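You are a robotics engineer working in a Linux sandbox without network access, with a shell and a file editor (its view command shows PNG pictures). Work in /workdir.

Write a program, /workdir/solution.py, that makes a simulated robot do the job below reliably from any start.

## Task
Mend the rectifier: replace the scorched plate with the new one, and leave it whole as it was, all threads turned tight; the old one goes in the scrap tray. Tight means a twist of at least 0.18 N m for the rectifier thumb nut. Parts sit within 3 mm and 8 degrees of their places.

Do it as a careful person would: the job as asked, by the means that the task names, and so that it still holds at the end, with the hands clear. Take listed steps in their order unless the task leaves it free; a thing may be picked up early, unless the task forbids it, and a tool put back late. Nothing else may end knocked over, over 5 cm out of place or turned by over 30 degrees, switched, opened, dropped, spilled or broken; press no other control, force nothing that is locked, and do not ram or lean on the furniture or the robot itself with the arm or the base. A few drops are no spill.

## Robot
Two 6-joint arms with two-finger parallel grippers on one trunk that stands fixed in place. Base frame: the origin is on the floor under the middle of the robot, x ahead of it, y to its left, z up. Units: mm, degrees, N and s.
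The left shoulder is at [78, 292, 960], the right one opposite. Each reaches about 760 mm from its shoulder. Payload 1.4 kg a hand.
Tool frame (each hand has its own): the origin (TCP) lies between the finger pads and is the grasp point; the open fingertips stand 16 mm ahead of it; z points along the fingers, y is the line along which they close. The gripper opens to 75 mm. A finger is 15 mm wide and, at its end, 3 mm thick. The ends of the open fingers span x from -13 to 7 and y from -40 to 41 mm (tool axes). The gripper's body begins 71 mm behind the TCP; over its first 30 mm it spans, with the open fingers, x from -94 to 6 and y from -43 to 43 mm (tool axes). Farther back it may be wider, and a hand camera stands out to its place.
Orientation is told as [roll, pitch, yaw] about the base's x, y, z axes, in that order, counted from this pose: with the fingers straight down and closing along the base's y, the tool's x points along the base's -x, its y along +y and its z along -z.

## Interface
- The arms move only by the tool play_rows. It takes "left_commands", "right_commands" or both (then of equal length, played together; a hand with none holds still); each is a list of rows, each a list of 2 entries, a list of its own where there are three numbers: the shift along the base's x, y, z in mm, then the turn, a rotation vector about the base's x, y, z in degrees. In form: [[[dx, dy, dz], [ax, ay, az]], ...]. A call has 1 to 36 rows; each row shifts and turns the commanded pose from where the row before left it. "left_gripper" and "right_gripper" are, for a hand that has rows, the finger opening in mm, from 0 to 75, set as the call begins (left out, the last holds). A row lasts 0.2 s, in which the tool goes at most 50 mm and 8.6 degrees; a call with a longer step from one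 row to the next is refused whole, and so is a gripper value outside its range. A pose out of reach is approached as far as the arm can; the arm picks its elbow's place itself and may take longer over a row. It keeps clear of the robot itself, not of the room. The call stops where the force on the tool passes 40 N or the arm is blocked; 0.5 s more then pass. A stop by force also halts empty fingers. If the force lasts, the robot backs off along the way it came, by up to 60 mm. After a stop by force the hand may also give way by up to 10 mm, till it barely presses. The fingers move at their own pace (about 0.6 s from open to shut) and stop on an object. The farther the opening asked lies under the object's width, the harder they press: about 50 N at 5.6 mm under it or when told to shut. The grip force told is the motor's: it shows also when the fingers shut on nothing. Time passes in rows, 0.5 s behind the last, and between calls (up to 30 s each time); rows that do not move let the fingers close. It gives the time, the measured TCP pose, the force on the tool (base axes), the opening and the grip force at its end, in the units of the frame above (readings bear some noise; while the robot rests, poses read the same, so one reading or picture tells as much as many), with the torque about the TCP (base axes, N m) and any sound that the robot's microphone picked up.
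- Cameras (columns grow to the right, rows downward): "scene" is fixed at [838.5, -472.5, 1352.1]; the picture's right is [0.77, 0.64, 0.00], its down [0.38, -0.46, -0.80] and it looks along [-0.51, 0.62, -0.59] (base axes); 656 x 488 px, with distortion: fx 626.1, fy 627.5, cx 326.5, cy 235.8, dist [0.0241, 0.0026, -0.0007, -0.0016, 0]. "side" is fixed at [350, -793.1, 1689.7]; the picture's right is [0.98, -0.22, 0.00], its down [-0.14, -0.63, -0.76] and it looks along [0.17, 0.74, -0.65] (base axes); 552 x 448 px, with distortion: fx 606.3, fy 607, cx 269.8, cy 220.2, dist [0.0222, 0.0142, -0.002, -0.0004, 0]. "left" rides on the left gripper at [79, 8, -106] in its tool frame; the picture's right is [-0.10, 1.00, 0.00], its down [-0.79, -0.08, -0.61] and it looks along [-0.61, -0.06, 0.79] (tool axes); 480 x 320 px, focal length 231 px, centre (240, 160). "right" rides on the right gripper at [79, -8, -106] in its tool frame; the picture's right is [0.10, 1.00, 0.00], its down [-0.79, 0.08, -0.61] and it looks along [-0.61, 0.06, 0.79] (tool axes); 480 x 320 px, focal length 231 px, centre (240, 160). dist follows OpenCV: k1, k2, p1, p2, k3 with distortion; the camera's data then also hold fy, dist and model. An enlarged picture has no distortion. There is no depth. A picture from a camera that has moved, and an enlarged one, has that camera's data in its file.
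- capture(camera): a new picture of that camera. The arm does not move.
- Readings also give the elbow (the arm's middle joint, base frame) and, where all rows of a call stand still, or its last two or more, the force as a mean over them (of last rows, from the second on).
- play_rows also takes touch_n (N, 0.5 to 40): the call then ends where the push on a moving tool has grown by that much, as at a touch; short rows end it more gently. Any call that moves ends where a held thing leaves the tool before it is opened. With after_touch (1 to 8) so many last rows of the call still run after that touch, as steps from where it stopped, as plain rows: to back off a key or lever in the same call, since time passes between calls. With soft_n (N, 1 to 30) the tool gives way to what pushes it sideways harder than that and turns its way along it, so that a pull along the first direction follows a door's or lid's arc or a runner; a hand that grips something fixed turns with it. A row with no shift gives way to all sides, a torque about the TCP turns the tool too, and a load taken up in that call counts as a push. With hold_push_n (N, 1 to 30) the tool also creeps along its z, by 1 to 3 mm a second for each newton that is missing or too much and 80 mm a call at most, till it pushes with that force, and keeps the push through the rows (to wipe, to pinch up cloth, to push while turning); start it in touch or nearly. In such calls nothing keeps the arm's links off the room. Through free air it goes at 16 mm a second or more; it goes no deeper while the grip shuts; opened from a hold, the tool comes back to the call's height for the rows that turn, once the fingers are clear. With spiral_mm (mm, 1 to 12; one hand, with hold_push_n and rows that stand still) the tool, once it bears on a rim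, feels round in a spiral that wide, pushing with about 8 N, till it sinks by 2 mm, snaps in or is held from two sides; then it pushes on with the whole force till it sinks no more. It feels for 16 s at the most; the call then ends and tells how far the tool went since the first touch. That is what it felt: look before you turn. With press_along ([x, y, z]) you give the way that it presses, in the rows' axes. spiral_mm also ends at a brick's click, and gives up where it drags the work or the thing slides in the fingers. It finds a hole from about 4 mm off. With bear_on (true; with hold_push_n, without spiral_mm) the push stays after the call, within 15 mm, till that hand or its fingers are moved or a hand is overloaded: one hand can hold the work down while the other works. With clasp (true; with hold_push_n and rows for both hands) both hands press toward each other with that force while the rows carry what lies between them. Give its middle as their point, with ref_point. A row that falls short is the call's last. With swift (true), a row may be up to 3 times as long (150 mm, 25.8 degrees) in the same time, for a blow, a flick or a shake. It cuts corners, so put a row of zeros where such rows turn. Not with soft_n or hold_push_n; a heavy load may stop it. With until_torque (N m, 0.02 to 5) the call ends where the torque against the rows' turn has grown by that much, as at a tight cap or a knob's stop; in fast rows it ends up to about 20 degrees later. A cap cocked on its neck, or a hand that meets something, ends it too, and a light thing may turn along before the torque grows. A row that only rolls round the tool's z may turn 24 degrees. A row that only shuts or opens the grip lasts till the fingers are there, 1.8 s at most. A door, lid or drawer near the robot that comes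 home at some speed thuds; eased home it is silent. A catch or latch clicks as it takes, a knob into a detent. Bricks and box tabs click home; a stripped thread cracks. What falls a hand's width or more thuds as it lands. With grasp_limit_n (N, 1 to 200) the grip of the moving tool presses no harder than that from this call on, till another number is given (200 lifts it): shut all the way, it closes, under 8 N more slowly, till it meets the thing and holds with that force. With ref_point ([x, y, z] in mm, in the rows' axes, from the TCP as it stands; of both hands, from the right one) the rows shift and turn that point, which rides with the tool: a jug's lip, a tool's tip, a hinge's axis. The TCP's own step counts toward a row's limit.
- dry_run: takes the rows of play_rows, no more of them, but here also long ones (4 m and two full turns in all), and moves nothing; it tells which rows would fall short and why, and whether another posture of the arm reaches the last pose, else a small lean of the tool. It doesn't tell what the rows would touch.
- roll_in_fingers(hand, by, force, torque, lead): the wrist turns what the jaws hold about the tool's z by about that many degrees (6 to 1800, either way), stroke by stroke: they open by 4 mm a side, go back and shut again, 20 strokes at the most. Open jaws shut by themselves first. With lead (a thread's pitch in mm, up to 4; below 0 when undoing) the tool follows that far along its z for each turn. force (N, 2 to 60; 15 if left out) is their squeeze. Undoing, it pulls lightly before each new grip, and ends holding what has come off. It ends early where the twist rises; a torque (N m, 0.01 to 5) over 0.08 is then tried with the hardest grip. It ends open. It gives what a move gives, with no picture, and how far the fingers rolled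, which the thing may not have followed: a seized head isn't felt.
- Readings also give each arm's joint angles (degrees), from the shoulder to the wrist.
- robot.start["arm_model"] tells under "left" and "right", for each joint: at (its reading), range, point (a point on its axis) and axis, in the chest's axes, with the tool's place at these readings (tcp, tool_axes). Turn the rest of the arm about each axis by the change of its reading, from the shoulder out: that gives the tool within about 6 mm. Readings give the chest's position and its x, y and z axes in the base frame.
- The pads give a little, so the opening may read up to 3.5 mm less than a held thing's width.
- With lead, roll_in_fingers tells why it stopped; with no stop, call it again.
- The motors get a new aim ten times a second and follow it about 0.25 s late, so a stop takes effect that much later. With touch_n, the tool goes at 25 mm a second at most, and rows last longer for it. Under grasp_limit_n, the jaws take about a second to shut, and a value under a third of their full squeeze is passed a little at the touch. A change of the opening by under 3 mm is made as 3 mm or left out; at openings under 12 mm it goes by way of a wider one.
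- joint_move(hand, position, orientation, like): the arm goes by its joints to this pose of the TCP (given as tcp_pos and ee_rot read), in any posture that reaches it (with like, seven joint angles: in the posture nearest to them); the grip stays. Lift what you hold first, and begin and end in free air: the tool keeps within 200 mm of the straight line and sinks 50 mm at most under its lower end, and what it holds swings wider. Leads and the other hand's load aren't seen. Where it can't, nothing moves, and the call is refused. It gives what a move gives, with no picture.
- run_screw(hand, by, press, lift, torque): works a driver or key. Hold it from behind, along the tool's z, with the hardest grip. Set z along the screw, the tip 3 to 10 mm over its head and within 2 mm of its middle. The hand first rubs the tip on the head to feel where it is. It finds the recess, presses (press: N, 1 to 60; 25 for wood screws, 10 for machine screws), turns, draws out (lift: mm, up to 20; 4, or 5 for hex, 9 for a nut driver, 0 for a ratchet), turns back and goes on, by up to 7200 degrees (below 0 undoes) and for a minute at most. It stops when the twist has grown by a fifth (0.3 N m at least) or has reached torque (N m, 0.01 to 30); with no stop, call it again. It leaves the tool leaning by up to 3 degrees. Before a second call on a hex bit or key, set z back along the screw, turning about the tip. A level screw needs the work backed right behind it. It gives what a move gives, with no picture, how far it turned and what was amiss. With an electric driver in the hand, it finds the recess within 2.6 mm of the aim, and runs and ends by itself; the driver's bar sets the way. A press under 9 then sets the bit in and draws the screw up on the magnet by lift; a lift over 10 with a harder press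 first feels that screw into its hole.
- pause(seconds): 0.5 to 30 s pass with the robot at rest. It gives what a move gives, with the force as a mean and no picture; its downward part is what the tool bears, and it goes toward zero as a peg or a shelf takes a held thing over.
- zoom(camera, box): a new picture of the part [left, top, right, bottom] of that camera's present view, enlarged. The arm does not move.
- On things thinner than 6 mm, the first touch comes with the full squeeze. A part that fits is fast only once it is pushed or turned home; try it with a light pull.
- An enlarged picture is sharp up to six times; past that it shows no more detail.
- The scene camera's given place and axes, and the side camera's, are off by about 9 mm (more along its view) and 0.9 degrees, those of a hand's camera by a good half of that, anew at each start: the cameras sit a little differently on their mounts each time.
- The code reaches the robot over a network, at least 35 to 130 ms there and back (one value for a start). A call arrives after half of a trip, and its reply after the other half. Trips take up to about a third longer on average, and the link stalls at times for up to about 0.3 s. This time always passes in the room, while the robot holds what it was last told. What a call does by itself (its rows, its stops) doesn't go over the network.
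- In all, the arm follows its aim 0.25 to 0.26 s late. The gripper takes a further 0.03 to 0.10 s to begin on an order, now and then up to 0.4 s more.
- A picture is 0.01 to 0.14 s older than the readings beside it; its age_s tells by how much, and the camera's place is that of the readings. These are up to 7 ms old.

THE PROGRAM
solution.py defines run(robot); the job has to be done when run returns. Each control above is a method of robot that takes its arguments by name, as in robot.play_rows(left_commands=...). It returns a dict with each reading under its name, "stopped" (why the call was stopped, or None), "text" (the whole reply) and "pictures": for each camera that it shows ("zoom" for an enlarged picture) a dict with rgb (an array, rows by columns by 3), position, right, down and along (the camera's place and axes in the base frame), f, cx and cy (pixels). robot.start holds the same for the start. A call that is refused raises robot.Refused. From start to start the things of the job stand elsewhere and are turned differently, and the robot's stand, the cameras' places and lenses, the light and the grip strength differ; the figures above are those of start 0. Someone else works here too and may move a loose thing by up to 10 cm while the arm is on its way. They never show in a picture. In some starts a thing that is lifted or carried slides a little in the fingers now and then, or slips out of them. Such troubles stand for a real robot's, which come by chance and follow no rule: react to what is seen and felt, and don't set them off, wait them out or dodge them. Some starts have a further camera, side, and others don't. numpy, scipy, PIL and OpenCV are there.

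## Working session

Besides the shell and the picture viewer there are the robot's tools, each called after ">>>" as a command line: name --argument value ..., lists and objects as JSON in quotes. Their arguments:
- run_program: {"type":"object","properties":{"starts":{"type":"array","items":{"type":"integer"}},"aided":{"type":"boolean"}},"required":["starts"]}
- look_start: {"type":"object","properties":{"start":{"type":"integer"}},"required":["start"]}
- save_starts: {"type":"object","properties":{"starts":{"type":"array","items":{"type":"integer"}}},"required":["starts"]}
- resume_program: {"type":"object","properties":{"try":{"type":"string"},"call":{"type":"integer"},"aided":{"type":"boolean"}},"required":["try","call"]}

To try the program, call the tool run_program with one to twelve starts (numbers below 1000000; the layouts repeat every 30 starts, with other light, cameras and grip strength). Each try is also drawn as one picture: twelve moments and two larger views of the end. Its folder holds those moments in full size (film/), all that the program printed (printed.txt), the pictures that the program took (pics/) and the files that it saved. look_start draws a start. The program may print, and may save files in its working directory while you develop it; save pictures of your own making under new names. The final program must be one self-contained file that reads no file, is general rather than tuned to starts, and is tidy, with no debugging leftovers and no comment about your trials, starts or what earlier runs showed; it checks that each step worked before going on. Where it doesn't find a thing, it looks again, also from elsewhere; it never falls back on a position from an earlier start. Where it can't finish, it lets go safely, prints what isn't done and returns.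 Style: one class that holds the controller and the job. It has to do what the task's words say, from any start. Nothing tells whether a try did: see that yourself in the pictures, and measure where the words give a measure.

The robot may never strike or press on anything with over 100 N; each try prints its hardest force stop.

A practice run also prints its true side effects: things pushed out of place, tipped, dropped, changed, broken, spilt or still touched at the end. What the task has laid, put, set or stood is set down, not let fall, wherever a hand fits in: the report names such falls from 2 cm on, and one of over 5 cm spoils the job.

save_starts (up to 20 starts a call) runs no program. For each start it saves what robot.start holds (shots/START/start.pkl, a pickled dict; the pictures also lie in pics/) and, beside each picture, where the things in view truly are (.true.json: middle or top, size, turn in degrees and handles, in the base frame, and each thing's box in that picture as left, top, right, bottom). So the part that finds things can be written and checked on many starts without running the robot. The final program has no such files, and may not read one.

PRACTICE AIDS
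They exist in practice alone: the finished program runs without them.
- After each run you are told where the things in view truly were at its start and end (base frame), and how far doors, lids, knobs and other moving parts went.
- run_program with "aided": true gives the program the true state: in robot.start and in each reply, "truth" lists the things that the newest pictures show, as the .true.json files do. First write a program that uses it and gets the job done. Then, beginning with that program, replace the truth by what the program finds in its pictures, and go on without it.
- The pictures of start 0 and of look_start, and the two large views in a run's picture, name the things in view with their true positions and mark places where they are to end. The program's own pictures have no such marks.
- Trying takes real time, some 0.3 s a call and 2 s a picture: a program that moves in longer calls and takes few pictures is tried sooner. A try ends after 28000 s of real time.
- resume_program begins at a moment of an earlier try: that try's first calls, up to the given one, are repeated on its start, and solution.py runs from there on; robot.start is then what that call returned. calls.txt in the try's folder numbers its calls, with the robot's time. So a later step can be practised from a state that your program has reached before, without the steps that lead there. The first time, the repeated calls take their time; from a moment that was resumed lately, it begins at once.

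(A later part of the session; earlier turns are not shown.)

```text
truly, at the end (base frame, mm): black lug middle [397.0, 58.0, 776.0], turned -45.0 degrees; rectifier plate middle [407.0, 67.0, 784.0], turned -45.0 degrees; plate spacer middle [407.0, 67.0, 792.0], turned -45.0 degrees; rectifier plate middle [407.0, 67.0, 800.0], turned -45.0 degrees; plate spacer middle [407.0, 67.0, 808.0], turned -45.0 degrees; new plate middle [406.0, 67.0, 816.0], turned -45.0 degrees; plate spacer middle [406.0, 68.0, 824.0], turned -38.0 degrees; rectifier plate middle [406.0, 67.0, 832.0], turned -46.0 degrees; red lug middle [396.0, 58.0, 840.0], turned -46.0 degrees; stack insulator middle [406.0, 68.0, 848.0], turned -45.0 degrees; pressure ring middle [406.0, 68.0, 856.0], turned -39.0 degrees; rectifier thumb nut middle [406.0, 67.0, 867.0], turned -86.0 degrees; scorched plate middle [486.0, -102.0, 748.0], turned -42.0 degrees; scrap top [487.0, -102.0, 744.0], turned -49.0 degrees; plate rest middle [297.0, 170.0, 751.0], turned -45.0 degrees; vacuum tube middle [407.0, 244.0, 789.0], turned -45.0 degrees
 F [-2.4, 0.0, 0.3] T 0.12
 455  960.9     < tighten  -> False 
 456  964.6     tighten 120.8 32.4 -97.6 [..]
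 458  967.9       twist 0.15 aim 71.4 is 72.9 tip S[ -0.9  -1.9 127.3]y73 gap 24.6 F [-0.8, -0.5, 5.2] T 0.15
 459  969.8       twist 0.20 aim 65.4 is 67.2 tip S[ -1.   -2.5 127.4]y67 gap 24.6 F [-1.3, 0.8, 5.8] T 0.2
 460  971.6       twist 0.24 aim 59.4 is 61.4 tip S[ -1.4  -2.1 127.4]y61 gap 24.6 F [-0.7, 0.0, 5.2] T 0.24
 461  973.5       twist 0.39 aim 53.4 is 56.2 tip S[ -1.6  -1.7 127.4]y56 gap 24.6 F [0.0, 0.0, 5.3] T 0.39
 462  975.0     < tighten  -> True 
 463  976.0     < release 44 -> None tip S[ -1.5  -2.3 127.6]y57 gap 43.6 F [0.5, -0.4, 0.3] T 0.02
 463  976.0   inspect 7.5
 465  980.0     stack [426.1  65.2 736.2] d [ 0.2  0.7 -0. ] fix [-0.  -0.3 -0.2] yaw -45.0 (-1, 0, 1) q=0.92
 466  980.0     insp plate 40 0.1 q=0.89
 466  980.0     insp plate 56 0.0 q=0.89
 466  980.0     insp new plate 72 -0.0 q=0.85
 466  980.0     insp plate 88 -1.2 q=0.92
 466  980.0     insp red lug 96 -0.0 q=0.86
 466  980.0   < inspect  -> view 
 466  980.0   < see_on_stud view thumb nut -> S[  0.    0.  121.5]y-0 
 466  980.0 withdraw 
The rectifier is mended.
 467  984.8 END
====================================================================================================================================================================================================================================================================================================================================================================================================================================================================================================================================================================================================================================================================================================================================================================================================================================================================================================================================================================================================================================================================================================================================================================================================================================================================================================================================================

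start 120: the program ran to its end; ended at 1237 s after 785 calls; force stops 0; side effects: none; picture: runs/032_start120/film.png
truly, at the start (base frame, mm): black lug middle [538.0, 129.0, 776.0], turned -45.0 degrees; rectifier plate middle [548.0, 138.0, 784.0], turned -45.0 degrees; plate spacer middle [548.0, 138.0, 792.0], turned -45.0 degrees; rectifier plate middle [548.0, 138.0, 800.0], turned -45.0 degrees; plate spacer middle [548.0, 138.0, 808.0], turned -45.0 degrees; new plate middle [438.0, 241.0, 760.0], turned -45.0 degrees; plate spacer middle [548.0, 138.0, 824.0], turned -45.0 degrees; rectifier plate middle [548.0, 138.0, 832.0], turned -45.0 degrees; red lug middle [538.0, 129.0, 840.0], turned -45.0 degrees; stack insulator middle [548.0, 138.0, 848.0], turned -45.0 degrees; pressure ring middle [548.0, 138.0, 856.0], turned -45.0 degrees; rectifier thumb nut middle [548.0, 138.0, 867.0], turned -45.0 degrees; scorched plate middle [548.0, 138.0, 816.0], turned -45.0 degrees; scrap top [621.0, -15.0, 744.0], turned -44.0 degrees; plate rest middle [438.0, 241.0, 751.0], turned -45.0 degrees; vacuum tube middle [477.0, 386.0, 785.0], turned -45.0 degrees
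truly, at the end (base frame, mm): black lug middle [538.0, 128.0, 776.0], turned -45.0 degrees; rectifier plate middle [548.0, 138.0, 784.0], turned -45.0 degrees; plate spacer middle [548.0, 138.0, 792.0], turned -45.0 degrees; rectifier plate middle [548.0, 138.0, 799.0], turned -45.0 degrees; plate spacer middle [548.0, 138.0, 807.0], turned -45.0 degrees; new plate middle [548.0, 137.0, 815.0], turned -45.0 degrees; plate spacer middle [547.0, 138.0, 823.0], turned -35.0 degrees; rectifier plate middle [319.0, 234.0, 744.0], turned -35.0 degrees; red lug middle [488.0, 57.0, 744.0], turned -47.0 degrees; stack insulator middle [415.0, 150.0, 744.0], turned -73.0 degrees; pressure ring middle [432.0, 112.0, 744.0], turned -74.0 degrees; rectifier thumb nut middle [457.0, 86.0, 747.0], turned -104.0 degrees; scorched plate middle [606.0, -11.0, 748.0], turned -30.0 degrees; scrap top [621.0, -15.0, 744.0], turned -44.0 degrees; plate rest middle [437.0, 241.0, 751.0], turned -45.0 degrees; rectifier block middle [548.0, 138.0, 809.0], turned -45.0 degrees
.3  6.9]y89 q=0.41
 776 1218.0     bench plate 100 False S[  3.3 273.2   0. ]y27 -> S[-28.  149.2  -7.7]y27 q=0.00
 777 1218.0     bench plate 100 False S[-138.9  199.8    0. ]y27 -> S[-105.1   98.2   24.2]y39 q=0.08
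 779 1226.9     bench plate 100 False S[  91.5 -120.3    0. ]y27 -> S[ 69.2 -22.9  17.3]y86 q=0.24
 780 1226.9     bench plate 100 False S[18.1 21.9  0. ]y27 -> S[46.4 26.5 -9.8]y89 q=0.47
 781 1226.9     bench plate 100 False S[ -50.7 -193.6    0. ]y27 -> S[-21.1 -93.6  -8. ]y83 q=0.15
 782 1226.9     bench plate 100 False S[-124.1  -51.5    0. ]y27 -> S[-183.7  -87.    -8.3]y100 q=0.21
 783 1226.9     bench plate 100 False S[-55.3 164.1   0. ]y27 -> S[-122.3  103.    16. ]y73 q=0.16
 784 1226.9     bench plate 100 False S[-197.5   90.7    0. ]y27 -> S[-232.3  109.     8. ]y91 q=0.28
 784 1226.9   XX find plate RuntimeError('the plate was not found') tip S[-179.6  -92.   157.4]y27 gap 71.6 F [0.3, -0.5, 0.3] T -0.02
 784 1226.9 XX recover  RuntimeError('the plate was not found') tip S[-179.6  -92.   157.4]y27 gap 71.6 F [0.3, -0.5, 0.3] T -0.02
Trouble: the plate was not found
 784 1226.9 let_go 
 784 1226.9 withdraw 
Not done: put together, withdraw
 785 1236.8 END
====================================================================================================================================================================================================================================================================================================================================================================================================================================================================================================================================================================================================================================================================================================================================================================================================================================================================================================================================================================================================================================================================================================================================================================================================================================================================================================================================================

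start 128: the program ran to its end; ended at 1100 s after 500 calls; force stops 0; side effects: none; picture: runs/032_start128/film.png
truly, at the start (base frame, mm): black lug middle [538.0, 128.0, 776.0], turned -45.0 degrees; rectifier plate middle [548.0, 138.0, 784.0], turned -45.0 degrees; plate spacer middle [548.0, 138.0, 792.0], turned -45.0 degrees; rectifier plate middle [548.0, 138.0, 800.0], turned -45.0 degrees; plate spacer middle [548.0, 138.0, 808.0], turned -45.0 degrees; new plate middle [438.0, 240.0, 760.0], turned -45.0 degrees; plate spacer middle [548.0, 138.0, 824.0], turned -45.0 degrees; rectifier plate middle [548.0, 138.0, 832.0], turned -45.0 degrees; red lug middle [538.0, 128.0, 840.0], turned -45.0 degrees; stack insulator middle [548.0, 138.0, 848.0], turned -45.0 degrees; pressure ring middle [548.0, 138.0, 856.0], turned -45.0 degrees; rectifier thumb nut middle [548.0, 138.0, 867.0], turned -45.0 degrees; scorched plate middle [548.0, 138.0, 816.0], turned -45.0 degrees; scrap top [684.0, 31.0, 744.0], turned -50.0 degrees; plate rest middle [438.0, 240.0, 751.0], turned -45.0 degrees; vacuum tube middle [477.0, 385.0, 785.0], turned -45.0 degrees
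truly, at the end (base frame, mm): black lug middle [539.0, 129.0, 776.0], turned -45.0 degrees; rectifier plate middle [548.0, 138.0, 784.0], turned -45.0 degrees; plate spacer middle [548.0, 138.0, 792.0], turned -45.0 degrees; rectifier plate middle [548.0, 138.0, 800.0], turned -45.0 degrees; plate spacer middle [548.0, 138.0, 808.0], turned -45.0 degrees; new plate middle [548.0, 138.0, 816.0], turned -46.0 degrees; plate spacer middle [549.0, 138.0, 824.0], turned -37.0 degrees; rectifier plate middle [548.0, 139.0, 832.0], turned -46.0 degrees; red lug middle [538.0, 129.0, 840.0], turned -46.0 degrees; stack insulator middle [548.0, 139.0, 848.0], turned -55.0 degrees; pressure ring middle [548.0, 138.0, 856.0], turned -40.0 degrees; rectifier thumb nut middle [548.0, 138.0, 867.0], turned -108.0 degrees; scorched plate middle [685.0, 27.0, 748.0], turned -14.0 degrees; scrap top [684.0, 31.0, 744.0], turned -50.0 degrees; plate rest middle [437.0, 241.0, 751.0], turned -45.0 degrees; rectifier block middle [548.0, 138.0, 809.0], turned -45.0 degrees
     < see_on_stud view thumb nut -> S[  0.    0.  119.9]y0 
 489 1078.2     tighten 119.9 36.6 -73.4 [..]
 491 1082.4       twist 0.15 aim 75.9 is 77.3 tip S[ -0.6  -3.4 125.1]y77 gap 24.8 F [-5.4, 1.1, 2.2] T 0.16
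 492 1084.3       twist 0.30 aim 69.9 is 71.6 tip S[ -1.2  -3.2 124.9]y72 gap 24.8 F [0.2, -0.8, 6.1] T 0.3
 493 1086.2       twist 0.34 aim 63.9 is 66.4 tip S[ -1.3  -3.1 124.9]y66 gap 24.8 F [0.4, -0.9, 6.2] T 0.34
 494 1087.9       twist 0.38 aim 57.9 is 60.4 tip S[ -2.   -2.5 124.6]y60 gap 24.8 F [-2.2, -1.3, 4.4] T 0.38
 495 1089.3     < tighten  -> True 
 496 1090.4     < release 44 -> None tip S[ -1.7  -3.1 125.3]y60 gap 43.6 F [-3.9, 0.0, -0.8] T 0.03
 496 1090.4   inspect 7.5
 498 1094.7     stack [552.2 135.4 737.5] d [ 0.2  0.8 -0. ] fix [-0.  -0.4 -0.2] yaw -45.3 (-1, 0, 1) q=0.93
 499 1094.7     insp plate 40 -0.1 q=0.74
 499 1094.7     insp plate 56 -0.0 q=0.90
 499 1094.7     insp new plate 72 -0.0 q=0.87
 499 1094.7     insp plate 88 -0.4 q=0.93
 499 1094.7     insp red lug 96 0.9 q=0.82
 499 1094.7   < inspect  -> view 
 499 1094.7   < see_on_stud view thumb nut -> S[  0.    0.  121.5]y-0 
 499 1094.7 withdraw 
The rectifier is mended.
 500 1099.8 END
====================================================================================================================================================================================================================================================================================================================================================================================================================================================================================================================================================================================================================================================================================================================================================================================================================================================================================================================================================================================================================================================================================================================================================================================================================================================================================================================================================

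start 132: the program ran to its end; ended at 1173 s after 549 calls; force stops 0; side effects: none; picture: runs/032_start132/film.png
truly, at the start (base frame, mm): black lug middle [503.0, 22.0, 776.0], turned -45.0 degrees; rectifier plate middle [513.0, 32.0, 784.0], turned -45.0 degrees; plate spacer middle [513.0, 32.0, 792.0], turned -45.0 degrees; rectifier plate middle [513.0, 32.0, 800.0], turned -45.0 degrees; plate spacer middle [513.0, 32.0, 808.0], turned -45.0 degrees; new plate middle [403.0, 135.0, 760.0], turned -45.0 degrees; plate spacer middle [513.0, 32.0, 824.0], turned -45.0 degrees; rectifier plate middle [513.0, 32.0, 832.0], turned -45.0 degrees; red lug middle [503.0, 22.0, 840.0], turned -45.0 degrees; stack insulator middle [513.0, 32.0, 848.0], turned -45.0 degrees; pressure ring middle [513.0, 32.0, 856.0], turned -45.0 degrees; rectifier thumb nut middle [513.0, 32.0, 867.0], turned -45.0 degrees; scorched plate middle [513.0, 32.0, 816.0], turned -45.0 degrees; scrap top [569.0, -115.0, 744.0], turned -11.0 degrees; plate rest middle [403.0, 135.0, 751.0], turned -45.0 degrees; vacuum tube middle [442.0, 279.0, 785.0], turned -45.0 degrees
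truly, at the end (base frame, mm): black lug middle [503.0, 22.0, 776.0], turned -45.0 degrees; rectifier plate middle [513.0, 32.0, 784.0], turned -45.0 degrees; plate spacer middle [513.0, 32.0, 792.0], turned -45.0 degrees; rectifier plate middle [513.0, 32.0, 800.0], turned -45.0 degrees; plate spacer middle [513.0, 32.0, 808.0], turned -45.0 degrees; new plate middle [512.0, 32.0, 816.0], turned -45.0 degrees; rectifier plate middle [512.0, 32.0, 832.0], turned -46.0 degrees; red lug middle [503.0, 23.0, 840.0], turned -46.0 degrees; stack insulator middle [513.0, 32.0, 848.0], turned -54.0 degrees; pressure ring middle [512.0, 33.0, 856.0], turned -40.0 degrees; rectifier thumb nut middle [513.0, 32.0, 867.0], turned -32.0 degrees; scorched plate middle [566.0, -112.0, 748.0], turned -37.0 degrees; scrap top [569.0, -115.0, 744.0], turned -11.0 degrees; plate rest middle [401.0, 136.0, 751.0], turned -45.0 degrees; vacuum tube middle [513.0, 209.0, 789.0], turned -45.0 degrees; vacuum tube middle [477.0, 244.0, 787.0], turned -45.0 degrees
S[ -1.7  -3.6 125. ]y65 (2.5,2.5,2.2) -> None tip S[ -2.   -4.3 123.8]y65 gap 43.7 F [-1.6, 1.3, -0.3] T 0.03
 540 1155.6       twist 0.15 aim 59.0 is 60.2 tip S[ -3.6  -3.6 122. ]y60 gap 24.8 F [-3.3, 1.0, 2.4] T 0.16
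 541 1157.4       twist 0.25 aim 53.0 is 54.7 tip S[ -4.   -3.1 121.8]y55 gap 24.8 F [2.5, -2.0, 6.6] T 0.24
 542 1159.3       twist 0.25 aim 47.0 is 49.2 tip S[ -4.6  -2.8 121.8]y49 gap 24.8 F [-2.9, 0.5, 2.2] T 0.25
 543 1161.2       twist 0.39 aim 41.0 is 43.6 tip S[ -4.9  -2.3 122.1]y44 gap 24.8 F [-0.7, -0.9, 3.8] T 0.38
 544 1162.6     < tighten  -> True 
 545 1163.8     < release 44 -> None tip S[ -5.2  -2.9 122.9]y44 gap 44.0 F [-0.5, 0.6, 0.2] T -0.03
 545 1163.8   inspect 7.5
 547 1167.4     stack [513.3  36.5 737. ] d [0.3 0.3 0. ] fix [-0.1 -0.1 -0.7] yaw -44.9 (-1, 0, 1) q=0.92
 548 1167.4     insp plate 40 0.0 q=0.91
 548 1167.4     insp plate 56 -0.0 q=0.87
 548 1167.4     insp new plate 72 -0.3 q=0.87
 548 1167.4     insp plate 88 -1.0 q=0.91
 548 1167.4     insp red lug 96 1.3 q=0.79
 548 1167.4   < inspect  -> view 
 548 1167.4   < see_on_stud view thumb nut -> S[  0.    0.  120.7]y-0 
 548 1167.4 withdraw 
The rectifier is mended.
 549 1172.7 END
====================================================================================================================================================================================================================================================================================================================================================================================================================================================================================================================================================================================================================================================================================================================================================================================================================================================================================================================================================================================================================================================================================================================================================================================================================================================================================================================================================

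start 141: the program ran to its end; ended at 638 s after 565 calls; force stops 0; side effects: sr nut on the floor; picture: runs/032_start141/film.png
truly, at the start (base frame, mm): black lug middle [503.0, 22.0, 776.0], turned -45.0 degrees; rectifier plate middle [513.0, 32.0, 784.0], turned -45.0 degrees; plate spacer middle [513.0, 32.0, 792.0], turned -45.0 degrees; rectifier plate middle [513.0, 32.0, 800.0], turned -45.0 degrees; plate spacer middle [513.0, 32.0, 808.0], turned -45.0 degrees; new plate middle [403.0, 134.0, 760.0], turned -45.0 degrees; plate spacer middle [513.0, 32.0, 824.0], turned -45.0 degrees; rectifier plate middle [513.0, 32.0, 832.0], turned -45.0 degrees; red lug middle [503.0, 22.0, 840.0], turned -45.0 degrees; stack insulator middle [513.0, 32.0, 848.0], turned -45.0 degrees; pressure ring middle [513.0, 32.0, 856.0], turned -45.0 degrees; rectifier thumb nut middle [513.0, 32.0, 867.0], turned -45.0 degrees; scorched plate middle [513.0, 32.0, 816.0], turned -45.0 degrees; scrap top [559.0, -121.0, 744.0], turned -39.0 degrees; plate rest middle [403.0, 134.0, 751.0], turned -45.0 degrees; vacuum tube middle [442.0, 279.0, 785.0], turned -45.0 degrees
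truly, at the end (base frame, mm): black lug middle [503.0, 22.0, 776.0], turned -45.0 degrees; rectifier plate middle [513.0, 32.0, 784.0], turned -45.0 degrees; plate spacer middle [513.0, 32.0, 792.0], turned -45.0 degrees; rectifier plate middle [513.0, 32.0, 799.0], turned -45.0 degrees; plate spacer middle [513.0, 32.0, 807.0], turned -45.0 degrees; new plate middle [403.0, 134.0, 760.0], turned -45.0 degrees; plate spacer middle [513.0, 32.0, 823.0], turned -45.0 degrees; rectifier plate middle [513.0, 32.0, 831.0], turned -45.0 degrees; red lug middle [503.0, 22.0, 839.0], turned -45.0 degrees; stack insulator middle [513.0, 32.0, 847.0], turned -45.0 degrees; pressure ring middle [513.0, 32.0, 855.0], turned -45.0 degrees; rectifier thumb nut middle [152.0, -1894.0, 7.0], turned 53.0 degrees; scorched plate middle [513.0, 32.0, 815.0], turned -45.0 degrees; scrap top [559.0, -121.0, 744.0], turned -39.0 degrees; plate rest middle [403.0, 134.0, 751.0], turned -45.0 degrees; vacuum tube middle [513.0, 209.0, 789.0], turned -45.0 degrees
0. ]y15 -> S[-241.   107.    -0.3]y15 q=0.34
 557  629.3     bench thumb nut 100 False S[ -95.5 -183.7    0. ]y15 -> S[-41.9 -92.9  -0.3]y15 q=0.30
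 559  633.6     bench thumb nut 100 False S[42.  49.2  0. ]y15 -> S[30.8 21.2 16.7]y15 q=0.45
 560  633.6     bench thumb nut 100 False S[  82.6 -105.6    0. ]y15 -> S[ 103.7 -123.    -7.7]y15 q=0.44
 561  633.6     bench thumb nut 100 False S[-112.8    8.6    0. ]y15 -> S[-23.3 -17.4  -7.7]y15 q=0.36
 562  633.6     bench thumb nut 100 False S[ -72.2 -146.2    0. ]y15 -> S[-45.8 -42.4  15.7]y15 q=0.39
 563  633.6     bench thumb nut 100 False S[ 123.1 -260.4    0. ]y15 -> S[ 114.9 -333.4   20.1]y15 q=0.32
 564  633.6     bench thumb nut 100 False S[ -31.6 -300.9    0. ]y15 -> S[ -43.6 -206.2   16.1]y15 q=0.17
 564  633.6   XX find thumb nut RuntimeError('the thumb nut was not found') tip S[ -94.4 -158.6  157.1]y15 gap 47.3 F [0.1, -0.1, 0.1] T 0.02
 564  633.6 XX recover  RuntimeError('the thumb nut was not found') tip S[ -94.4 -158.6  157.1]y15 gap 47.3 F [0.1, -0.1, 0.1] T 0.02
Trouble: the thumb nut was not found
 564  633.6 let_go 
 564  633.6 withdraw 
Not done: take apart, scrap old plate, put together, withdraw
 565  638.2 END
====================================================================================================================================================================================================================================================================================================================================================================================================================================================================================================================================================================================================================================================================================================================================================================================================================================================================================================================================================================================================================================================================================================================================================================================================================================================================================================================================================

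start 122: the program ran to its end; ended at 905 s after 444 calls; force stops 0; side effects: none; picture: runs/032_start122/film.png
truly, at the start (base frame, mm): black lug middle [503.0, 164.0, 776.0], turned -45.0 degrees; rectifier plate middle [513.0, 173.0, 784.0], turned -45.0 degrees; rectifier plate middle [513.0, 173.0, 800.0], turned -45.0 degrees; new plate middle [403.0, 276.0, 760.0], turned -45.0 degrees; rectifier plate middle [513.0, 173.0, 832.0], turned -45.0 degrees; red lug middle [503.0, 164.0, 840.0], turned -45.0 degrees; stack insulator middle [513.0, 173.0, 848.0], turned -45.0 degrees; pressure ring middle [513.0, 173.0, 856.0], turned -45.0 degrees; rectifier thumb nut middle [513.0, 173.0, 867.0], turned -45.0 degrees; scorched plate middle [513.0, 173.0, 816.0], turned -45.0 degrees; scrap top [666.0, 83.0, 744.0], turned -9.0 degrees; plate rest middle [403.0, 276.0, 751.0], turned -45.0 degrees; vacuum tube middle [477.0, 386.0, 787.0], turned -45.0 degrees; vacuum tube middle [442.0, 421.0, 785.0], turned -45.0 degrees; vacuum tube middle [513.0, 350.0, 789.0], turned -45.0 degrees; rectifier block middle [513.0, 173.0, 809.0], turned -45.0 degrees
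truly, at the end (base frame, mm): black lug middle [503.0, 164.0, 776.0], turned -46.0 degrees; rectifier plate middle [513.0, 173.0, 784.0], turned -46.0 degrees; rectifier plate middle [513.0, 173.0, 800.0], turned -46.0 degrees; new plate middle [513.0, 173.0, 816.0], turned -46.0 degrees; rectifier plate middle [513.0, 173.0, 832.0], turned -46.0 degrees; red lug middle [503.0, 164.0, 840.0], turned -47.0 degrees; stack insulator middle [513.0, 173.0, 848.0], turned -40.0 degrees; pressure ring middle [513.0, 173.0, 856.0], turned -41.0 degrees; rectifier thumb nut middle [513.0, 173.0, 867.0], turned -102.0 degrees; scorched plate middle [648.0, 73.0, 748.0], turned -10.0 degrees; scrap top [666.0, 83.0, 744.0], turned -9.0 degrees; plate rest middle [403.0, 276.0, 751.0], turned -45.0 degrees; rectifier block middle [513.0, 173.0, 809.0], turned -45.0 degrees; vacuum tube middle [513.0, 350.0, 789.0], turned -45.0 degrees; vacuum tube middle [548.0, 315.0, 785.0], turned -45.0 degrees; vacuum tube middle [477.0, 386.0, 787.0], turned -45.0 degrees
truly, parts that move: winder spindle turns from 0 (shut) to 360 (open) degrees: 0 at the start, 0 to 0 on the way, 0 at the end; counter reset key slides from 0 (shut) to 2 (open) mm: -0 at the start, -0 to -0 on the way, -0 at the end; winder crank turns from 0 (shut) to 360 (open) degrees: 0 at the start, 0 to 0 on the way, 0 at the end
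1, 0.2, 1.9] T 0.11
 431  879.1       twist 0.24 aim -29.5 is -28.0 tip S[ -3.6   2.9 125.1]y-28 gap 24.1 F [-1.3, 1.0, 4.1] T 0.23
 432  880.7       twist 0.17 aim -35.5 is -33.7 tip S[ -3.3   2.7 125.2]y-34 gap 24.1 F [-0.7, 0.5, 2.2] T 0.17
 433  882.0     < tighten  -> False 
 434  885.7     tighten 120.7 49.4 -80.6 [..]
 437  890.4       twist 0.27 aim 88.5 is 90.2 tip S[ -0.4  -2.  127. ]y90 gap 24.4 F [-0.3, 0.5, 3.8] T 0.27
 438  892.2       twist 0.40 aim 82.5 is 84.6 tip S[ -1.   -1.7 126.8]y85 gap 24.4 F [-2.0, 0.3, 5.5] T 0.4
 439  893.6     < tighten  -> True 
 440  895.0     < release 44 -> None tip S[ -0.9  -2.  127.8]y85 gap 44.4 F [1.0, -0.5, -0.5] T -0.01
 440  895.0   inspect 7.5
 442  900.0     stack [504.4 177.5 738.5] d [ 0.4  1.  -0. ] fix [-0.1 -0.5 -0.1] yaw -45.1 (-1, 0, 1) q=0.91
 443  900.0     insp plate 40 -18.4 q=0.24
 443  900.0     insp plate 56 0.0 q=0.87
 443  900.0     insp new plate 72 0.1 q=0.86
 443  900.0     insp plate 88 -0.5 q=0.90
 443  900.0     insp red lug 96 0.1 q=0.85
 443  900.0   < inspect  -> view 
 443  900.0   < see_on_stud view thumb nut -> S[  0.    0.  121.3]y0 
 443  900.0 withdraw 
The rectifier is mended.
 444  905.2 END
=================================================================================================================================================================================================================================================================================================================================================================================================================================================================================================================================================================================================================================================================================================================================================================================================================================================================================================================================================================================================================================================================================================================================================================================================================================================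===================================================================================================

start 124: the program ran to its end; ended at 955 s after 458 calls; force stops 0; side effects: none; picture: runs/032_start124/film.png
truly, at the start (base frame, mm): black lug middle [503.0, 93.0, 776.0], turned -45.0 degrees; rectifier plate middle [513.0, 103.0, 784.0], turned -45.0 degrees; rectifier plate middle [513.0, 103.0, 800.0], turned -45.0 degrees; new plate middle [403.0, 205.0, 760.0], turned -45.0 degrees; rectifier plate middle [513.0, 103.0, 832.0], turned -45.0 degrees; red lug middle [503.0, 93.0, 840.0], turned -45.0 degrees; stack insulator middle [513.0, 103.0, 848.0], turned -45.0 degrees; pressure ring middle [513.0, 103.0, 856.0], turned -45.0 degrees; rectifier thumb nut middle [513.0, 103.0, 867.0], turned -45.0 degrees; scorched plate middle [513.0, 103.0, 816.0], turned -45.0 degrees; scrap top [566.0, -52.0, 744.0], turned -33.0 degrees; plate rest middle [403.0, 205.0, 751.0], turned -45.0 degrees; vacuum tube middle [442.0, 350.0, 785.0], turned -45.0 degrees; vacuum tube middle [477.0, 315.0, 787.0], turned -45.0 degrees; vacuum tube middle [513.0, 280.0, 789.0], turned -45.0 degrees; vacuum tube middle [548.0, 244.0, 785.0], turned -45.0 degrees
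truly, at the end (base frame, mm): black lug middle [503.0, 93.0, 776.0], turned -46.0 degrees; rectifier plate middle [513.0, 102.0, 784.0], turned -46.0 degrees; rectifier plate middle [513.0, 102.0, 800.0], turned -46.0 degrees; new plate middle [512.0, 102.0, 816.0], turned -46.0 degrees; rectifier plate middle [512.0, 103.0, 832.0], turned -47.0 degrees; red lug middle [502.0, 93.0, 840.0], turned -47.0 degrees; stack insulator middle [513.0, 103.0, 848.0], turned -44.0 degrees; pressure ring middle [513.0, 103.0, 856.0], turned -46.0 degrees; rectifier thumb nut middle [513.0, 102.0, 867.0], turned -103.0 degrees; scorched plate middle [552.0, -36.0, 748.0], turned -36.0 degrees; scrap top [566.0, -52.0, 744.0], turned -33.0 degrees; plate rest middle [402.0, 205.0, 751.0], turned -45.0 degrees; rectifier block middle [513.0, 102.0, 809.0], turned -46.0 degrees; vacuum tube middle [513.0, 280.0, 789.0], turned -45.0 degrees; vacuum tube middle [548.0, 244.0, 785.0], turned -45.0 degrees; vacuum tube middle [477.0, 315.0, 787.0], turned -45.0 degrees
truly, parts that move: winder spindle turns from 0 (shut) to 360 (open) degrees: 0 at the start, 0 to 0 on the way, 0 at the end
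  937.3       twist 0.15 aim 80.4 is 81.5 tip S[ -0.   -3.  125.2]y82 gap 24.8 F [-0.4, -0.1, 3.4] T 0.15
 449  938.9       twist 0.20 aim 74.4 is 76.4 tip S[ -0.2  -2.9 125.5]y76 gap 24.8 F [0.0, -0.9, 3.7] T 0.2
 450  940.7       twist 0.28 aim 68.4 is 70.6 tip S[ -0.7  -2.6 125.2]y71 gap 24.8 F [-0.8, -0.7, 3.1] T 0.28
 451  942.4       twist 0.36 aim 62.4 is 65.2 tip S[ -1.1  -1.9 125.4]y65 gap 24.8 F [-1.6, -0.4, 2.9] T 0.36
 452  944.0       twist 0.46 aim 56.4 is 59.7 tip S[ -1.4  -2.  125.3]y60 gap 24.8 F [-1.0, -0.3, 3.7] T 0.46
 453  945.4     < tighten  -> True 
 454  946.4     < release 44 -> None tip S[ -1.   -2.4 126. ]y60 gap 43.9 F [-0.6, 0.2, -0.5] T -0.02
 454  946.4   inspect 7.5
 456  950.4     stack [510.3 113.7 739.9] d [ 0.4  0.9 -0.1] fix [-0.2 -0.4 -0.4] yaw -43.7 (-1, 0, 1) q=0.91
 457  950.4     insp plate 40 -0.6 q=0.84
 457  950.4     insp plate 56 0.1 q=0.87
 457  950.4     insp new plate 72 0.1 q=0.84
 457  950.4     insp plate 88 -1.0 q=0.89
 457  950.4     insp red lug 96 -1.3 q=0.83
 457  950.4   < inspect  -> view 
 457  950.4   < see_on_stud view thumb nut -> S[  0.    0.  120.3]y0 
 457  950.4 withdraw 
The rectifier is mended.
 458  955.2 END
=================================================================================================================================================================================================================================================================================================================================================================================================================================================================================================================================================================================================================================================================================================================================================================================================================================================================================================================================================================================================================================================================================================================================================================================================================================================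===================================================================================================

start 143: the program ran to its end; ended at 909 s after 442 calls; force stops 0; side effects: none; picture: runs/032_start143/film.png
truly, at the start (base frame, mm): black lug middle [468.0, 199.0, 776.0], turned -45.0 degrees; rectifier plate middle [477.0, 209.0, 784.0], turned -45.0 degrees; rectifier plate middle [477.0, 209.0, 800.0], turned -45.0 degrees; new plate middle [368.0, 311.0, 760.0], turned -45.0 degrees; rectifier plate middle [477.0, 209.0, 832.0], turned -45.0 degrees; red lug middle [468.0, 199.0, 840.0], turned -45.0 degrees; stack insulator middle [477.0, 209.0, 848.0], turned -45.0 degrees; pressure ring middle [477.0, 209.0, 856.0], turned -45.0 degrees; rectifier thumb nut middle [477.0, 209.0, 867.0], turned -45.0 degrees; scorched plate middle [477.0, 209.0, 816.0], turned -45.0 degrees; scrap top [603.0, 110.0, 744.0], turned -52.0 degrees; plate rest middle [368.0, 311.0, 751.0], turned -45.0 degrees; vacuum tube middle [442.0, 421.0, 787.0], turned -45.0 degrees; vacuum tube middle [477.0, 386.0, 789.0], turned -45.0 degrees; vacuum tube middle [406.0, 456.0, 785.0], turned -45.0 degrees; rectifier block middle [477.0, 209.0, 809.0], turned -45.0 degrees
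truly, at the end (base frame, mm): black lug middle [466.0, 200.0, 776.0], turned -47.0 degrees; rectifier plate middle [476.0, 210.0, 784.0], turned -47.0 degrees; rectifier plate middle [476.0, 210.0, 800.0], turned -47.0 degrees; new plate middle [476.0, 209.0, 816.0], turned -48.0 degrees; rectifier plate middle [475.0, 210.0, 832.0], turned -47.0 degrees; red lug middle [466.0, 201.0, 840.0], turned -47.0 degrees; stack insulator middle [476.0, 210.0, 848.0], turned -48.0 degrees; pressure ring middle [476.0, 210.0, 856.0], turned -43.0 degrees; rectifier thumb nut middle [476.0, 210.0, 867.0], turned -104.0 degrees; scorched plate middle [600.0, 111.0, 748.0], turned -10.0 degrees; scrap top [603.0, 110.0, 744.0], turned -52.0 degrees; plate rest middle [366.0, 311.0, 751.0], turned -45.0 degrees; rectifier block middle [476.0, 210.0, 809.0], turned -47.0 degrees; vacuum tube middle [477.0, 386.0, 789.0], turned -45.0 degrees; vacuum tube middle [513.0, 350.0, 785.0], turned -45.0 degrees; vacuum tube middle [442.0, 421.0, 787.0], turned -45.0 degrees
truly, parts that move: winder spindle turns from 0 (shut) to 360 (open) degrees: 0 at the start, 0 to 0 on the way, 0 at the end; counter reset key slides from 0 (shut) to 2 (open) mm: -0 at the start, -0 to -0 on the way, -0 at the end; winder crank turns from 0 (shut) to 360 (open) degrees: 0 at the start, 0 to 0 on the way, 0 at the end
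-0.4, 0.4, 5.5] T 0.19
 430  884.0     < tighten  -> False 
 431  887.8     tighten 120.2 51.9 -78.1 [..]
 433  890.8       twist 0.32 aim 90.3 is 91.8 tip S[ -0.3  -3.5 123.4]y92 gap 24.3 F [-0.2, -2.0, 3.8] T 0.31
 434  892.6       twist 0.22 aim 84.3 is 86.3 tip S[ -0.5  -3.8 123.5]y86 gap 24.3 F [-0.8, 0.6, 3.7] T 0.22
 435  894.4       twist 0.36 aim 78.3 is 80.8 tip S[ -0.7  -3.7 123.6]y81 gap 24.3 F [-1.5, 0.1, 4.2] T 0.36
 436  896.0       twist 0.45 aim 72.3 is 75.4 tip S[ -0.8  -3.6 123.6]y75 gap 24.3 F [-1.0, 0.5, 4.2] T 0.45
 437  897.4     < tighten  -> True 
 438  898.4     < release 44 -> None tip S[ -0.7  -2.7 124. ]y76 gap 44.0 F [-1.1, 1.1, -0.8] T -0.02
 438  898.4   inspect 7.5
 440  903.1     stack [490.9 199.6 736.9] d [ 0.1  0.8 -0. ] fix [-0.  -0.4 -0.3] yaw -44.4 (-1, 0, 1) q=0.92
 441  903.1     insp plate 40 -2.8 q=0.90
 441  903.1     insp plate 56 -0.2 q=0.86
 441  903.1     insp new plate 72 -0.5 q=0.88
 441  903.1     insp plate 88 -0.6 q=0.92
 441  903.1     insp red lug 96 1.7 q=0.88
 441  903.1   < inspect  -> view 
 441  903.1   < see_on_stud view thumb nut -> S[  0.    0.  120.7]y0 
 441  903.1 withdraw 
The rectifier is mended.
 442  908.5 END
=================================================================================================================================================================================================================================================================================================================================================================================================================================================================================================================================================================================================================================================================================================================================================================================================================================================================================================================================================================================================================================================================================================================================================================================================================================================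===================================================================================================

start 145: the program ran to its end; ended at 934 s after 467 calls; force stops 0; side effects: none; picture: runs/032_start145/film.png
truly, at the start (base frame, mm): black lug middle [432.0, 93.0, 776.0], turned -45.0 degrees; rectifier plate middle [442.0, 103.0, 784.0], turned -45.0 degrees; plate spacer middle [442.0, 103.0, 792.0], turned -45.0 degrees; rectifier plate middle [442.0, 103.0, 800.0], turned -45.0 degrees; plate spacer middle [442.0, 103.0, 808.0], turned -45.0 degrees; new plate middle [332.0, 205.0, 760.0], turned -45.0 degrees; plate spacer middle [442.0, 103.0, 824.0], turned -45.0 degrees; rectifier plate middle [442.0, 103.0, 832.0], turned -45.0 degrees; red lug middle [432.0, 93.0, 840.0], turned -45.0 degrees; stack insulator middle [442.0, 103.0, 848.0], turned -45.0 degrees; pressure ring middle [442.0, 103.0, 856.0], turned -45.0 degrees; rectifier thumb nut middle [442.0, 103.0, 867.0], turned -45.0 degrees; scorched plate middle [442.0, 103.0, 816.0], turned -45.0 degrees; scrap top [520.0, -50.0, 744.0], turned -32.0 degrees; vacuum tube middle [406.0, 315.0, 787.0], turned -45.0 degrees; vacuum tube middle [371.0, 350.0, 785.0], turned -45.0 degrees
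truly, at the end (base frame, mm): black lug middle [432.0, 97.0, 776.0], turned -49.0 degrees; rectifier plate middle [443.0, 106.0, 784.0], turned -49.0 degrees; plate spacer middle [443.0, 106.0, 792.0], turned -49.0 degrees; rectifier plate middle [443.0, 106.0, 800.0], turned -49.0 degrees; plate spacer middle [443.0, 106.0, 808.0], turned -49.0 degrees; new plate middle [443.0, 105.0, 816.0], turned -49.0 degrees; plate spacer middle [443.0, 106.0, 824.0], turned -50.0 degrees; rectifier plate middle [443.0, 105.0, 832.0], turned -49.0 degrees; red lug middle [433.0, 97.0, 840.0], turned -50.0 degrees; stack insulator middle [443.0, 105.0, 848.0], turned -54.0 degrees; pressure ring middle [443.0, 105.0, 856.0], turned -43.0 degrees; rectifier thumb nut middle [442.0, 105.0, 867.0], turned -99.0 degrees; scorched plate middle [520.0, -52.0, 748.0], turned -38.0 degrees; scrap top [520.0, -50.0, 744.0], turned -32.0 degrees; plate rest middle [332.0, 205.0, 751.0], turned -45.0 degrees; vacuum tube middle [442.0, 279.0, 789.0], turned -45.0 degrees
.0       twist 0.21 aim -46.7 is -44.7 tip S[ -3.6   3.1 125.1]y-45 gap 24.8 F [-1.7, 0.7, 3.2] T 0.2
 455  910.4     < tighten  -> False 
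 456  914.0     tighten 120.3 38.3 -91.7 [..]
 458  917.6       < settle S[ -0.5  -4.  125.3]y83 (2.5,2.5,2.2) -> None tip S[  1.   -4.7 127.2]y83 gap 43.8 F [0.1, 0.2, 0.6] T 0.01
 460  920.6       twist 0.35 aim 77.3 is 79.1 tip S[ -3.5  -3.6 125.9]y79 gap 24.6 F [-2.3, -0.1, 6.6] T 0.35
 461  922.4       twist 0.43 aim 71.3 is 73.7 tip S[ -3.7  -4.1 125.7]y74 gap 24.6 F [-2.1, -0.3, 5.5] T 0.43
 462  923.7     < tighten  -> True 
 463  924.7     < release 44 -> None tip S[ -3.5  -4.4 126.5]y74 gap 43.6 F [-1.0, -0.4, 0.3] T -0.02
 463  924.7   inspect 7.5
 465  929.2     stack [440.3 109.9 739.3] d [ 1.2  2.  -0.1] fix [-0.4 -0.8 -0.4] yaw -44.9 (-1, 0, 1) q=0.83
 466  929.2     insp plate 40 -21.7 q=0.08
 466  929.2     insp plate 56 -17.6 q=0.19
 466  929.2     insp new plate 72 -4.3 q=0.84
 466  929.2     insp plate 88 -4.2 q=0.84
 466  929.2     insp red lug 96 -3.0 q=0.87
 466  929.2   < inspect  -> view 
 466  929.2   < see_on_stud view thumb nut -> S[  0.    0.  120.6]y0 
 466  929.2 withdraw 
The rectifier is mended.
 467  934.1 END
====================================================================================================================================================================================================================================================================================================================================================================================================================================================================================================================================================================================================================================================================================================================================================================================================================================================================================================================================================================================================================================================================================================================================================================================================================================================================================================================================================

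start 149: the program ran to its end; ended at 887 s after 425 calls; force stops 0; side effects: none; picture: runs/032_start149/film.png
truly, at the start (base frame, mm): black lug middle [468.0, 199.0, 776.0], turned -45.0 degrees; rectifier plate middle [477.0, 209.0, 784.0], turned -45.0 degrees; rectifier plate middle [477.0, 209.0, 800.0], turned -45.0 degrees; new plate middle [368.0, 311.0, 760.0], turned -45.0 degrees; rectifier plate middle [477.0, 209.0, 832.0], turned -45.0 degrees; red lug middle [468.0, 199.0, 840.0], turned -45.0 degrees; stack insulator middle [477.0, 209.0, 848.0], turned -45.0 degrees; pressure ring middle [477.0, 209.0, 856.0], turned -45.0 degrees; rectifier thumb nut middle [477.0, 209.0, 867.0], turned -45.0 degrees; scorched plate middle [477.0, 209.0, 816.0], turned -45.0 degrees; scrap top [565.0, 42.0, 744.0], turned -58.0 degrees; plate rest middle [368.0, 311.0, 751.0], turned -45.0 degrees; vacuum tube middle [407.0, 456.0, 785.0], turned -45.0 degrees; vacuum tube middle [442.0, 421.0, 787.0], turned -45.0 degrees; vacuum tube middle [477.0, 385.0, 789.0], turned -45.0 degrees; vacuum tube middle [513.0, 350.0, 785.0], turned -45.0 degrees
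truly, at the end (base frame, mm): black lug middle [468.0, 199.0, 776.0], turned -44.0 degrees; rectifier plate middle [477.0, 209.0, 784.0], turned -44.0 degrees; rectifier plate middle [477.0, 209.0, 800.0], turned -44.0 degrees; new plate middle [477.0, 209.0, 816.0], turned -44.0 degrees; rectifier plate middle [478.0, 209.0, 832.0], turned -45.0 degrees; red lug middle [468.0, 200.0, 840.0], turned -45.0 degrees; stack insulator middle [478.0, 209.0, 848.0], turned -38.0 degrees; pressure ring middle [478.0, 209.0, 856.0], turned -39.0 degrees; rectifier thumb nut middle [477.0, 209.0, 867.0], turned -103.0 degrees; scorched plate middle [564.0, 43.0, 748.0], turned -28.0 degrees; scrap top [565.0, 42.0, 744.0], turned -58.0 degrees; plate rest middle [368.0, 311.0, 751.0], turned -45.0 degrees; rectifier block middle [477.0, 209.0, 809.0], turned -44.0 degrees; vacuum tube middle [477.0, 385.0, 789.0], turned -45.0 degrees; vacuum tube middle [513.0, 350.0, 785.0], turned -45.0 degrees; vacuum tube middle [442.0, 421.0, 787.0], turned -45.0 degrees
truly, parts that move: winder spindle turns from 0 (shut) to 360 (open) degrees: 0 at the start, 0 to 0 on the way, 0 at the end; counter reset key slides from 0 (shut) to 2 (open) mm: -0 at the start, -0 to -0 on the way, -0 at the end; winder crank turns from 0 (shut) to 360 (open) degrees: 0 at the start, 0 to 0 on the way, 0 at the end
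 415  868.2       twist 0.11 aim 90.1 is 90.9 tip S[ -0.9  -0.6 125.1]y91 gap 24.4 F [-2.1, -1.1, 4.1] T 0.11
 416  869.8       twist 0.30 aim 84.1 is 85.6 tip S[ -1.2  -0.1 124.8]y86 gap 24.4 F [-1.5, -0.4, 4.3] T 0.3
 417  871.4       twist 0.30 aim 78.1 is 79.9 tip S[ -1.1   0.  124.8]y80 gap 24.4 F [-1.0, 0.1, 4.1] T 0.3
 418  873.2       twist 0.28 aim 72.1 is 74.1 tip S[ -1.2   0.1 124.7]y74 gap 24.5 F [-0.3, 0.5, 5.1] T 0.28
 419  875.0       twist 0.37 aim 66.1 is 68.5 tip S[ -1.5   0.1 124.6]y68 gap 24.7 F [-0.1, -0.2, 3.7] T 0.37
 420  876.3     < tighten  -> True 
 421  877.3     < release 44 -> None tip S[ -1.8  -0.4 125.4]y69 gap 43.7 F [0.2, 0.4, 0.1] T -0.01
 421  877.3   inspect 7.5
 423  881.7     stack [467.7 210.9 739.5] d [-0.1  0.8 -0. ] fix [ 0.1 -0.3 -0.6] yaw -43.5 (-1, 0, 1) q=0.91
 424  881.7     insp plate 40 0.1 q=0.87
 424  881.7     insp plate 56 -0.1 q=0.87
 424  881.7     insp new plate 72 0.0 q=0.84
 424  881.7     insp plate 88 -0.6 q=0.89
 424  881.7     insp red lug 96 0.4 q=0.90
 424  881.7   < inspect  -> view 
 424  881.7   < see_on_stud view thumb nut -> S[  0.    0.  120.8]y-0 
 424  881.7 withdraw 
The rectifier is mended.
 425  887.2 END
=================================================================================================================================================================================================================================================================================================================================================================================================================================================================================================================================================================================================================================================================================================================================================================================================================================================================================================================================================================================================================================================================================================================================================================================================================================================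===================================================================================================
```

```bash
cd /workdir; for d in runs/032_*; do echo == $d; grep -h -E '^Trouble|restate|!!' $d/printed.txt | cut -c1-200 | uniq -c | head -20; done
```

```text
== runs/032_start120
      1 Trouble: the plate was not found
      1  335  626.7     < restate_aim  -> None tip S[  60.9 -115.2  168.5]y27 gap 71.6 F [-3.7, 2.4, -1.7] T 0.0
      1 Trouble: the plate was not found
      1  470  793.5       < restate_aim  -> None tip S[ 92.2 -80.7  54.6]y16 gap 71.6 F [-2.7, 1.9, -0.5] T -0.02
      3 Trouble: the plate was not found
      1  701 1134.3     < restate_aim  -> None tip S[  59.1 -115.8  166.5]y27 gap 71.6 F [-3.1, 2.8, -1.7] T 0.02
      1 Trouble: the plate was not found
== runs/032_start122
== runs/032_start124
== runs/032_start128
== runs/032_start132
      1  396  825.0     !! play_rows stopped in row 7 (left hand): the torque grew by the amount asked; the commanded pose is now the measured one []
== runs/032_start136
      1   13   24.1     < restate_aim  -> None tip S[-209.9  -86.2  161.4]y-2 gap 75.0 F [0.3, -0.4, 1.2] T -0.05
      1   16   27.8     < restate_aim  -> None tip S[-146.5 -100.1  155.5]y-1 gap 75.0 F [0.8, -0.4, 0.4] T -0.04
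      1   80  109.8     < restate_aim  -> None tip S[-216.9  -81.4  158.4]y3 gap 75.0 F [-0.3, 0.1, -0.7] T -0.04
      1   83  113.3     < restate_aim  -> None tip S[-146.   -99.2  155.3]y-0 gap 75.0 F [1.6, -1.0, 0.4] T -0.03
== runs/032_start137
      1   14   24.4     < restate_aim  -> None tip S[-211.4  -86.7  162.4]y-2 gap 75.0 F [0.7, -0.6, 0.9] T -0.03
      1   17   28.0     < restate_aim  -> None tip S[-147.1  -99.5  155.3]y-1 gap 75.0 F [1.3, -0.2, 0.6] T -0.03
      1   66   95.5     < restate_aim  -> None tip S[-218.8  -80.7  157.1]y3 gap 75.0 F [1.3, 0.7, -1.9] T -0.04
      1   69   99.0     < restate_aim  -> None tip S[-144.4  -97.9  155.6]y-0 gap 75.0 F [2.0, -1.7, -0.2] T 0.02
      1  342  691.1     !! play_rows stopped in row 7 (left hand): the torque grew by the amount asked; the commanded pose is now the measured one []
== runs/032_start141
      1  167  362.9       !! play_rows stopped in row 11 (left hand): the held thing left the tool; the commanded pose is now the measured one ['heard: thud, thud, thud']
      1 Trouble: stopped in row 11 (left hand): the held thing left the tool; the commanded pose is now the measured one
      1 Trouble: the thumb nut was not found
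      1  323  475.6       < restate_aim  -> None tip S[  1.9  43.  160.2]y19 gap 47.3 F [-3.6, 1.9, -1.6] T 0.02
      4 Trouble: the thumb nut was not found
== runs/032_start143
== runs/032_start145
      1   13   23.6     < restate_aim  -> None tip S[-222.8  -90.   160.8]y0 gap 75.0 F [1.3, 0.5, 0.9] T -0.05
      1   16   26.8     < restate_aim  -> None tip S[-148.1  -96.4  155.7]y-0 gap 75.0 F [1.4, 0.3, 1.0] T 0.0
      1   71   95.3     < restate_aim  -> None tip S[-217.3  -82.4  157.8]y5 gap 75.0 F [1.3, 0.5, 1.0] T 0.03
      1   74   98.5     < restate_aim  -> None tip S[-143.7  -98.1  157.1]y1 gap 75.0 F [2.0, -1.1, 0.2] T 0.05
== runs/032_start147
      1   13   25.2     < restate_aim  -> None tip S[-214.6  -86.3  161.4]y-1 gap 75.0 F [1.9, 0.2, 0.2] T -0.06
      1   16   28.8     < restate_aim  -> None tip S[-147.5  -98.2  155. ]y-1 gap 75.0 F [1.1, -0.7, 0.0] T -0.01
      1   76  107.4     < restate_aim  -> None tip S[-209.3  -72.5  149.9]y5 gap 75.0 F [1.9, 0.1, 1.0] T -0.03
      1   79  110.8     < restate_aim  -> None tip S[-142.3  -98.9  157.2]y0 gap 75.0 F [2.1, -0.6, 0.0] T -0.01
      1 Trouble: something lies in the way
      1 Trouble: the scorched plate does not show in the tray
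      1  385  801.4     !! play_rows stopped in row 13 (left hand): the torque grew by the amount asked; the commanded pose is now the measured one []
== runs/032_start149
```

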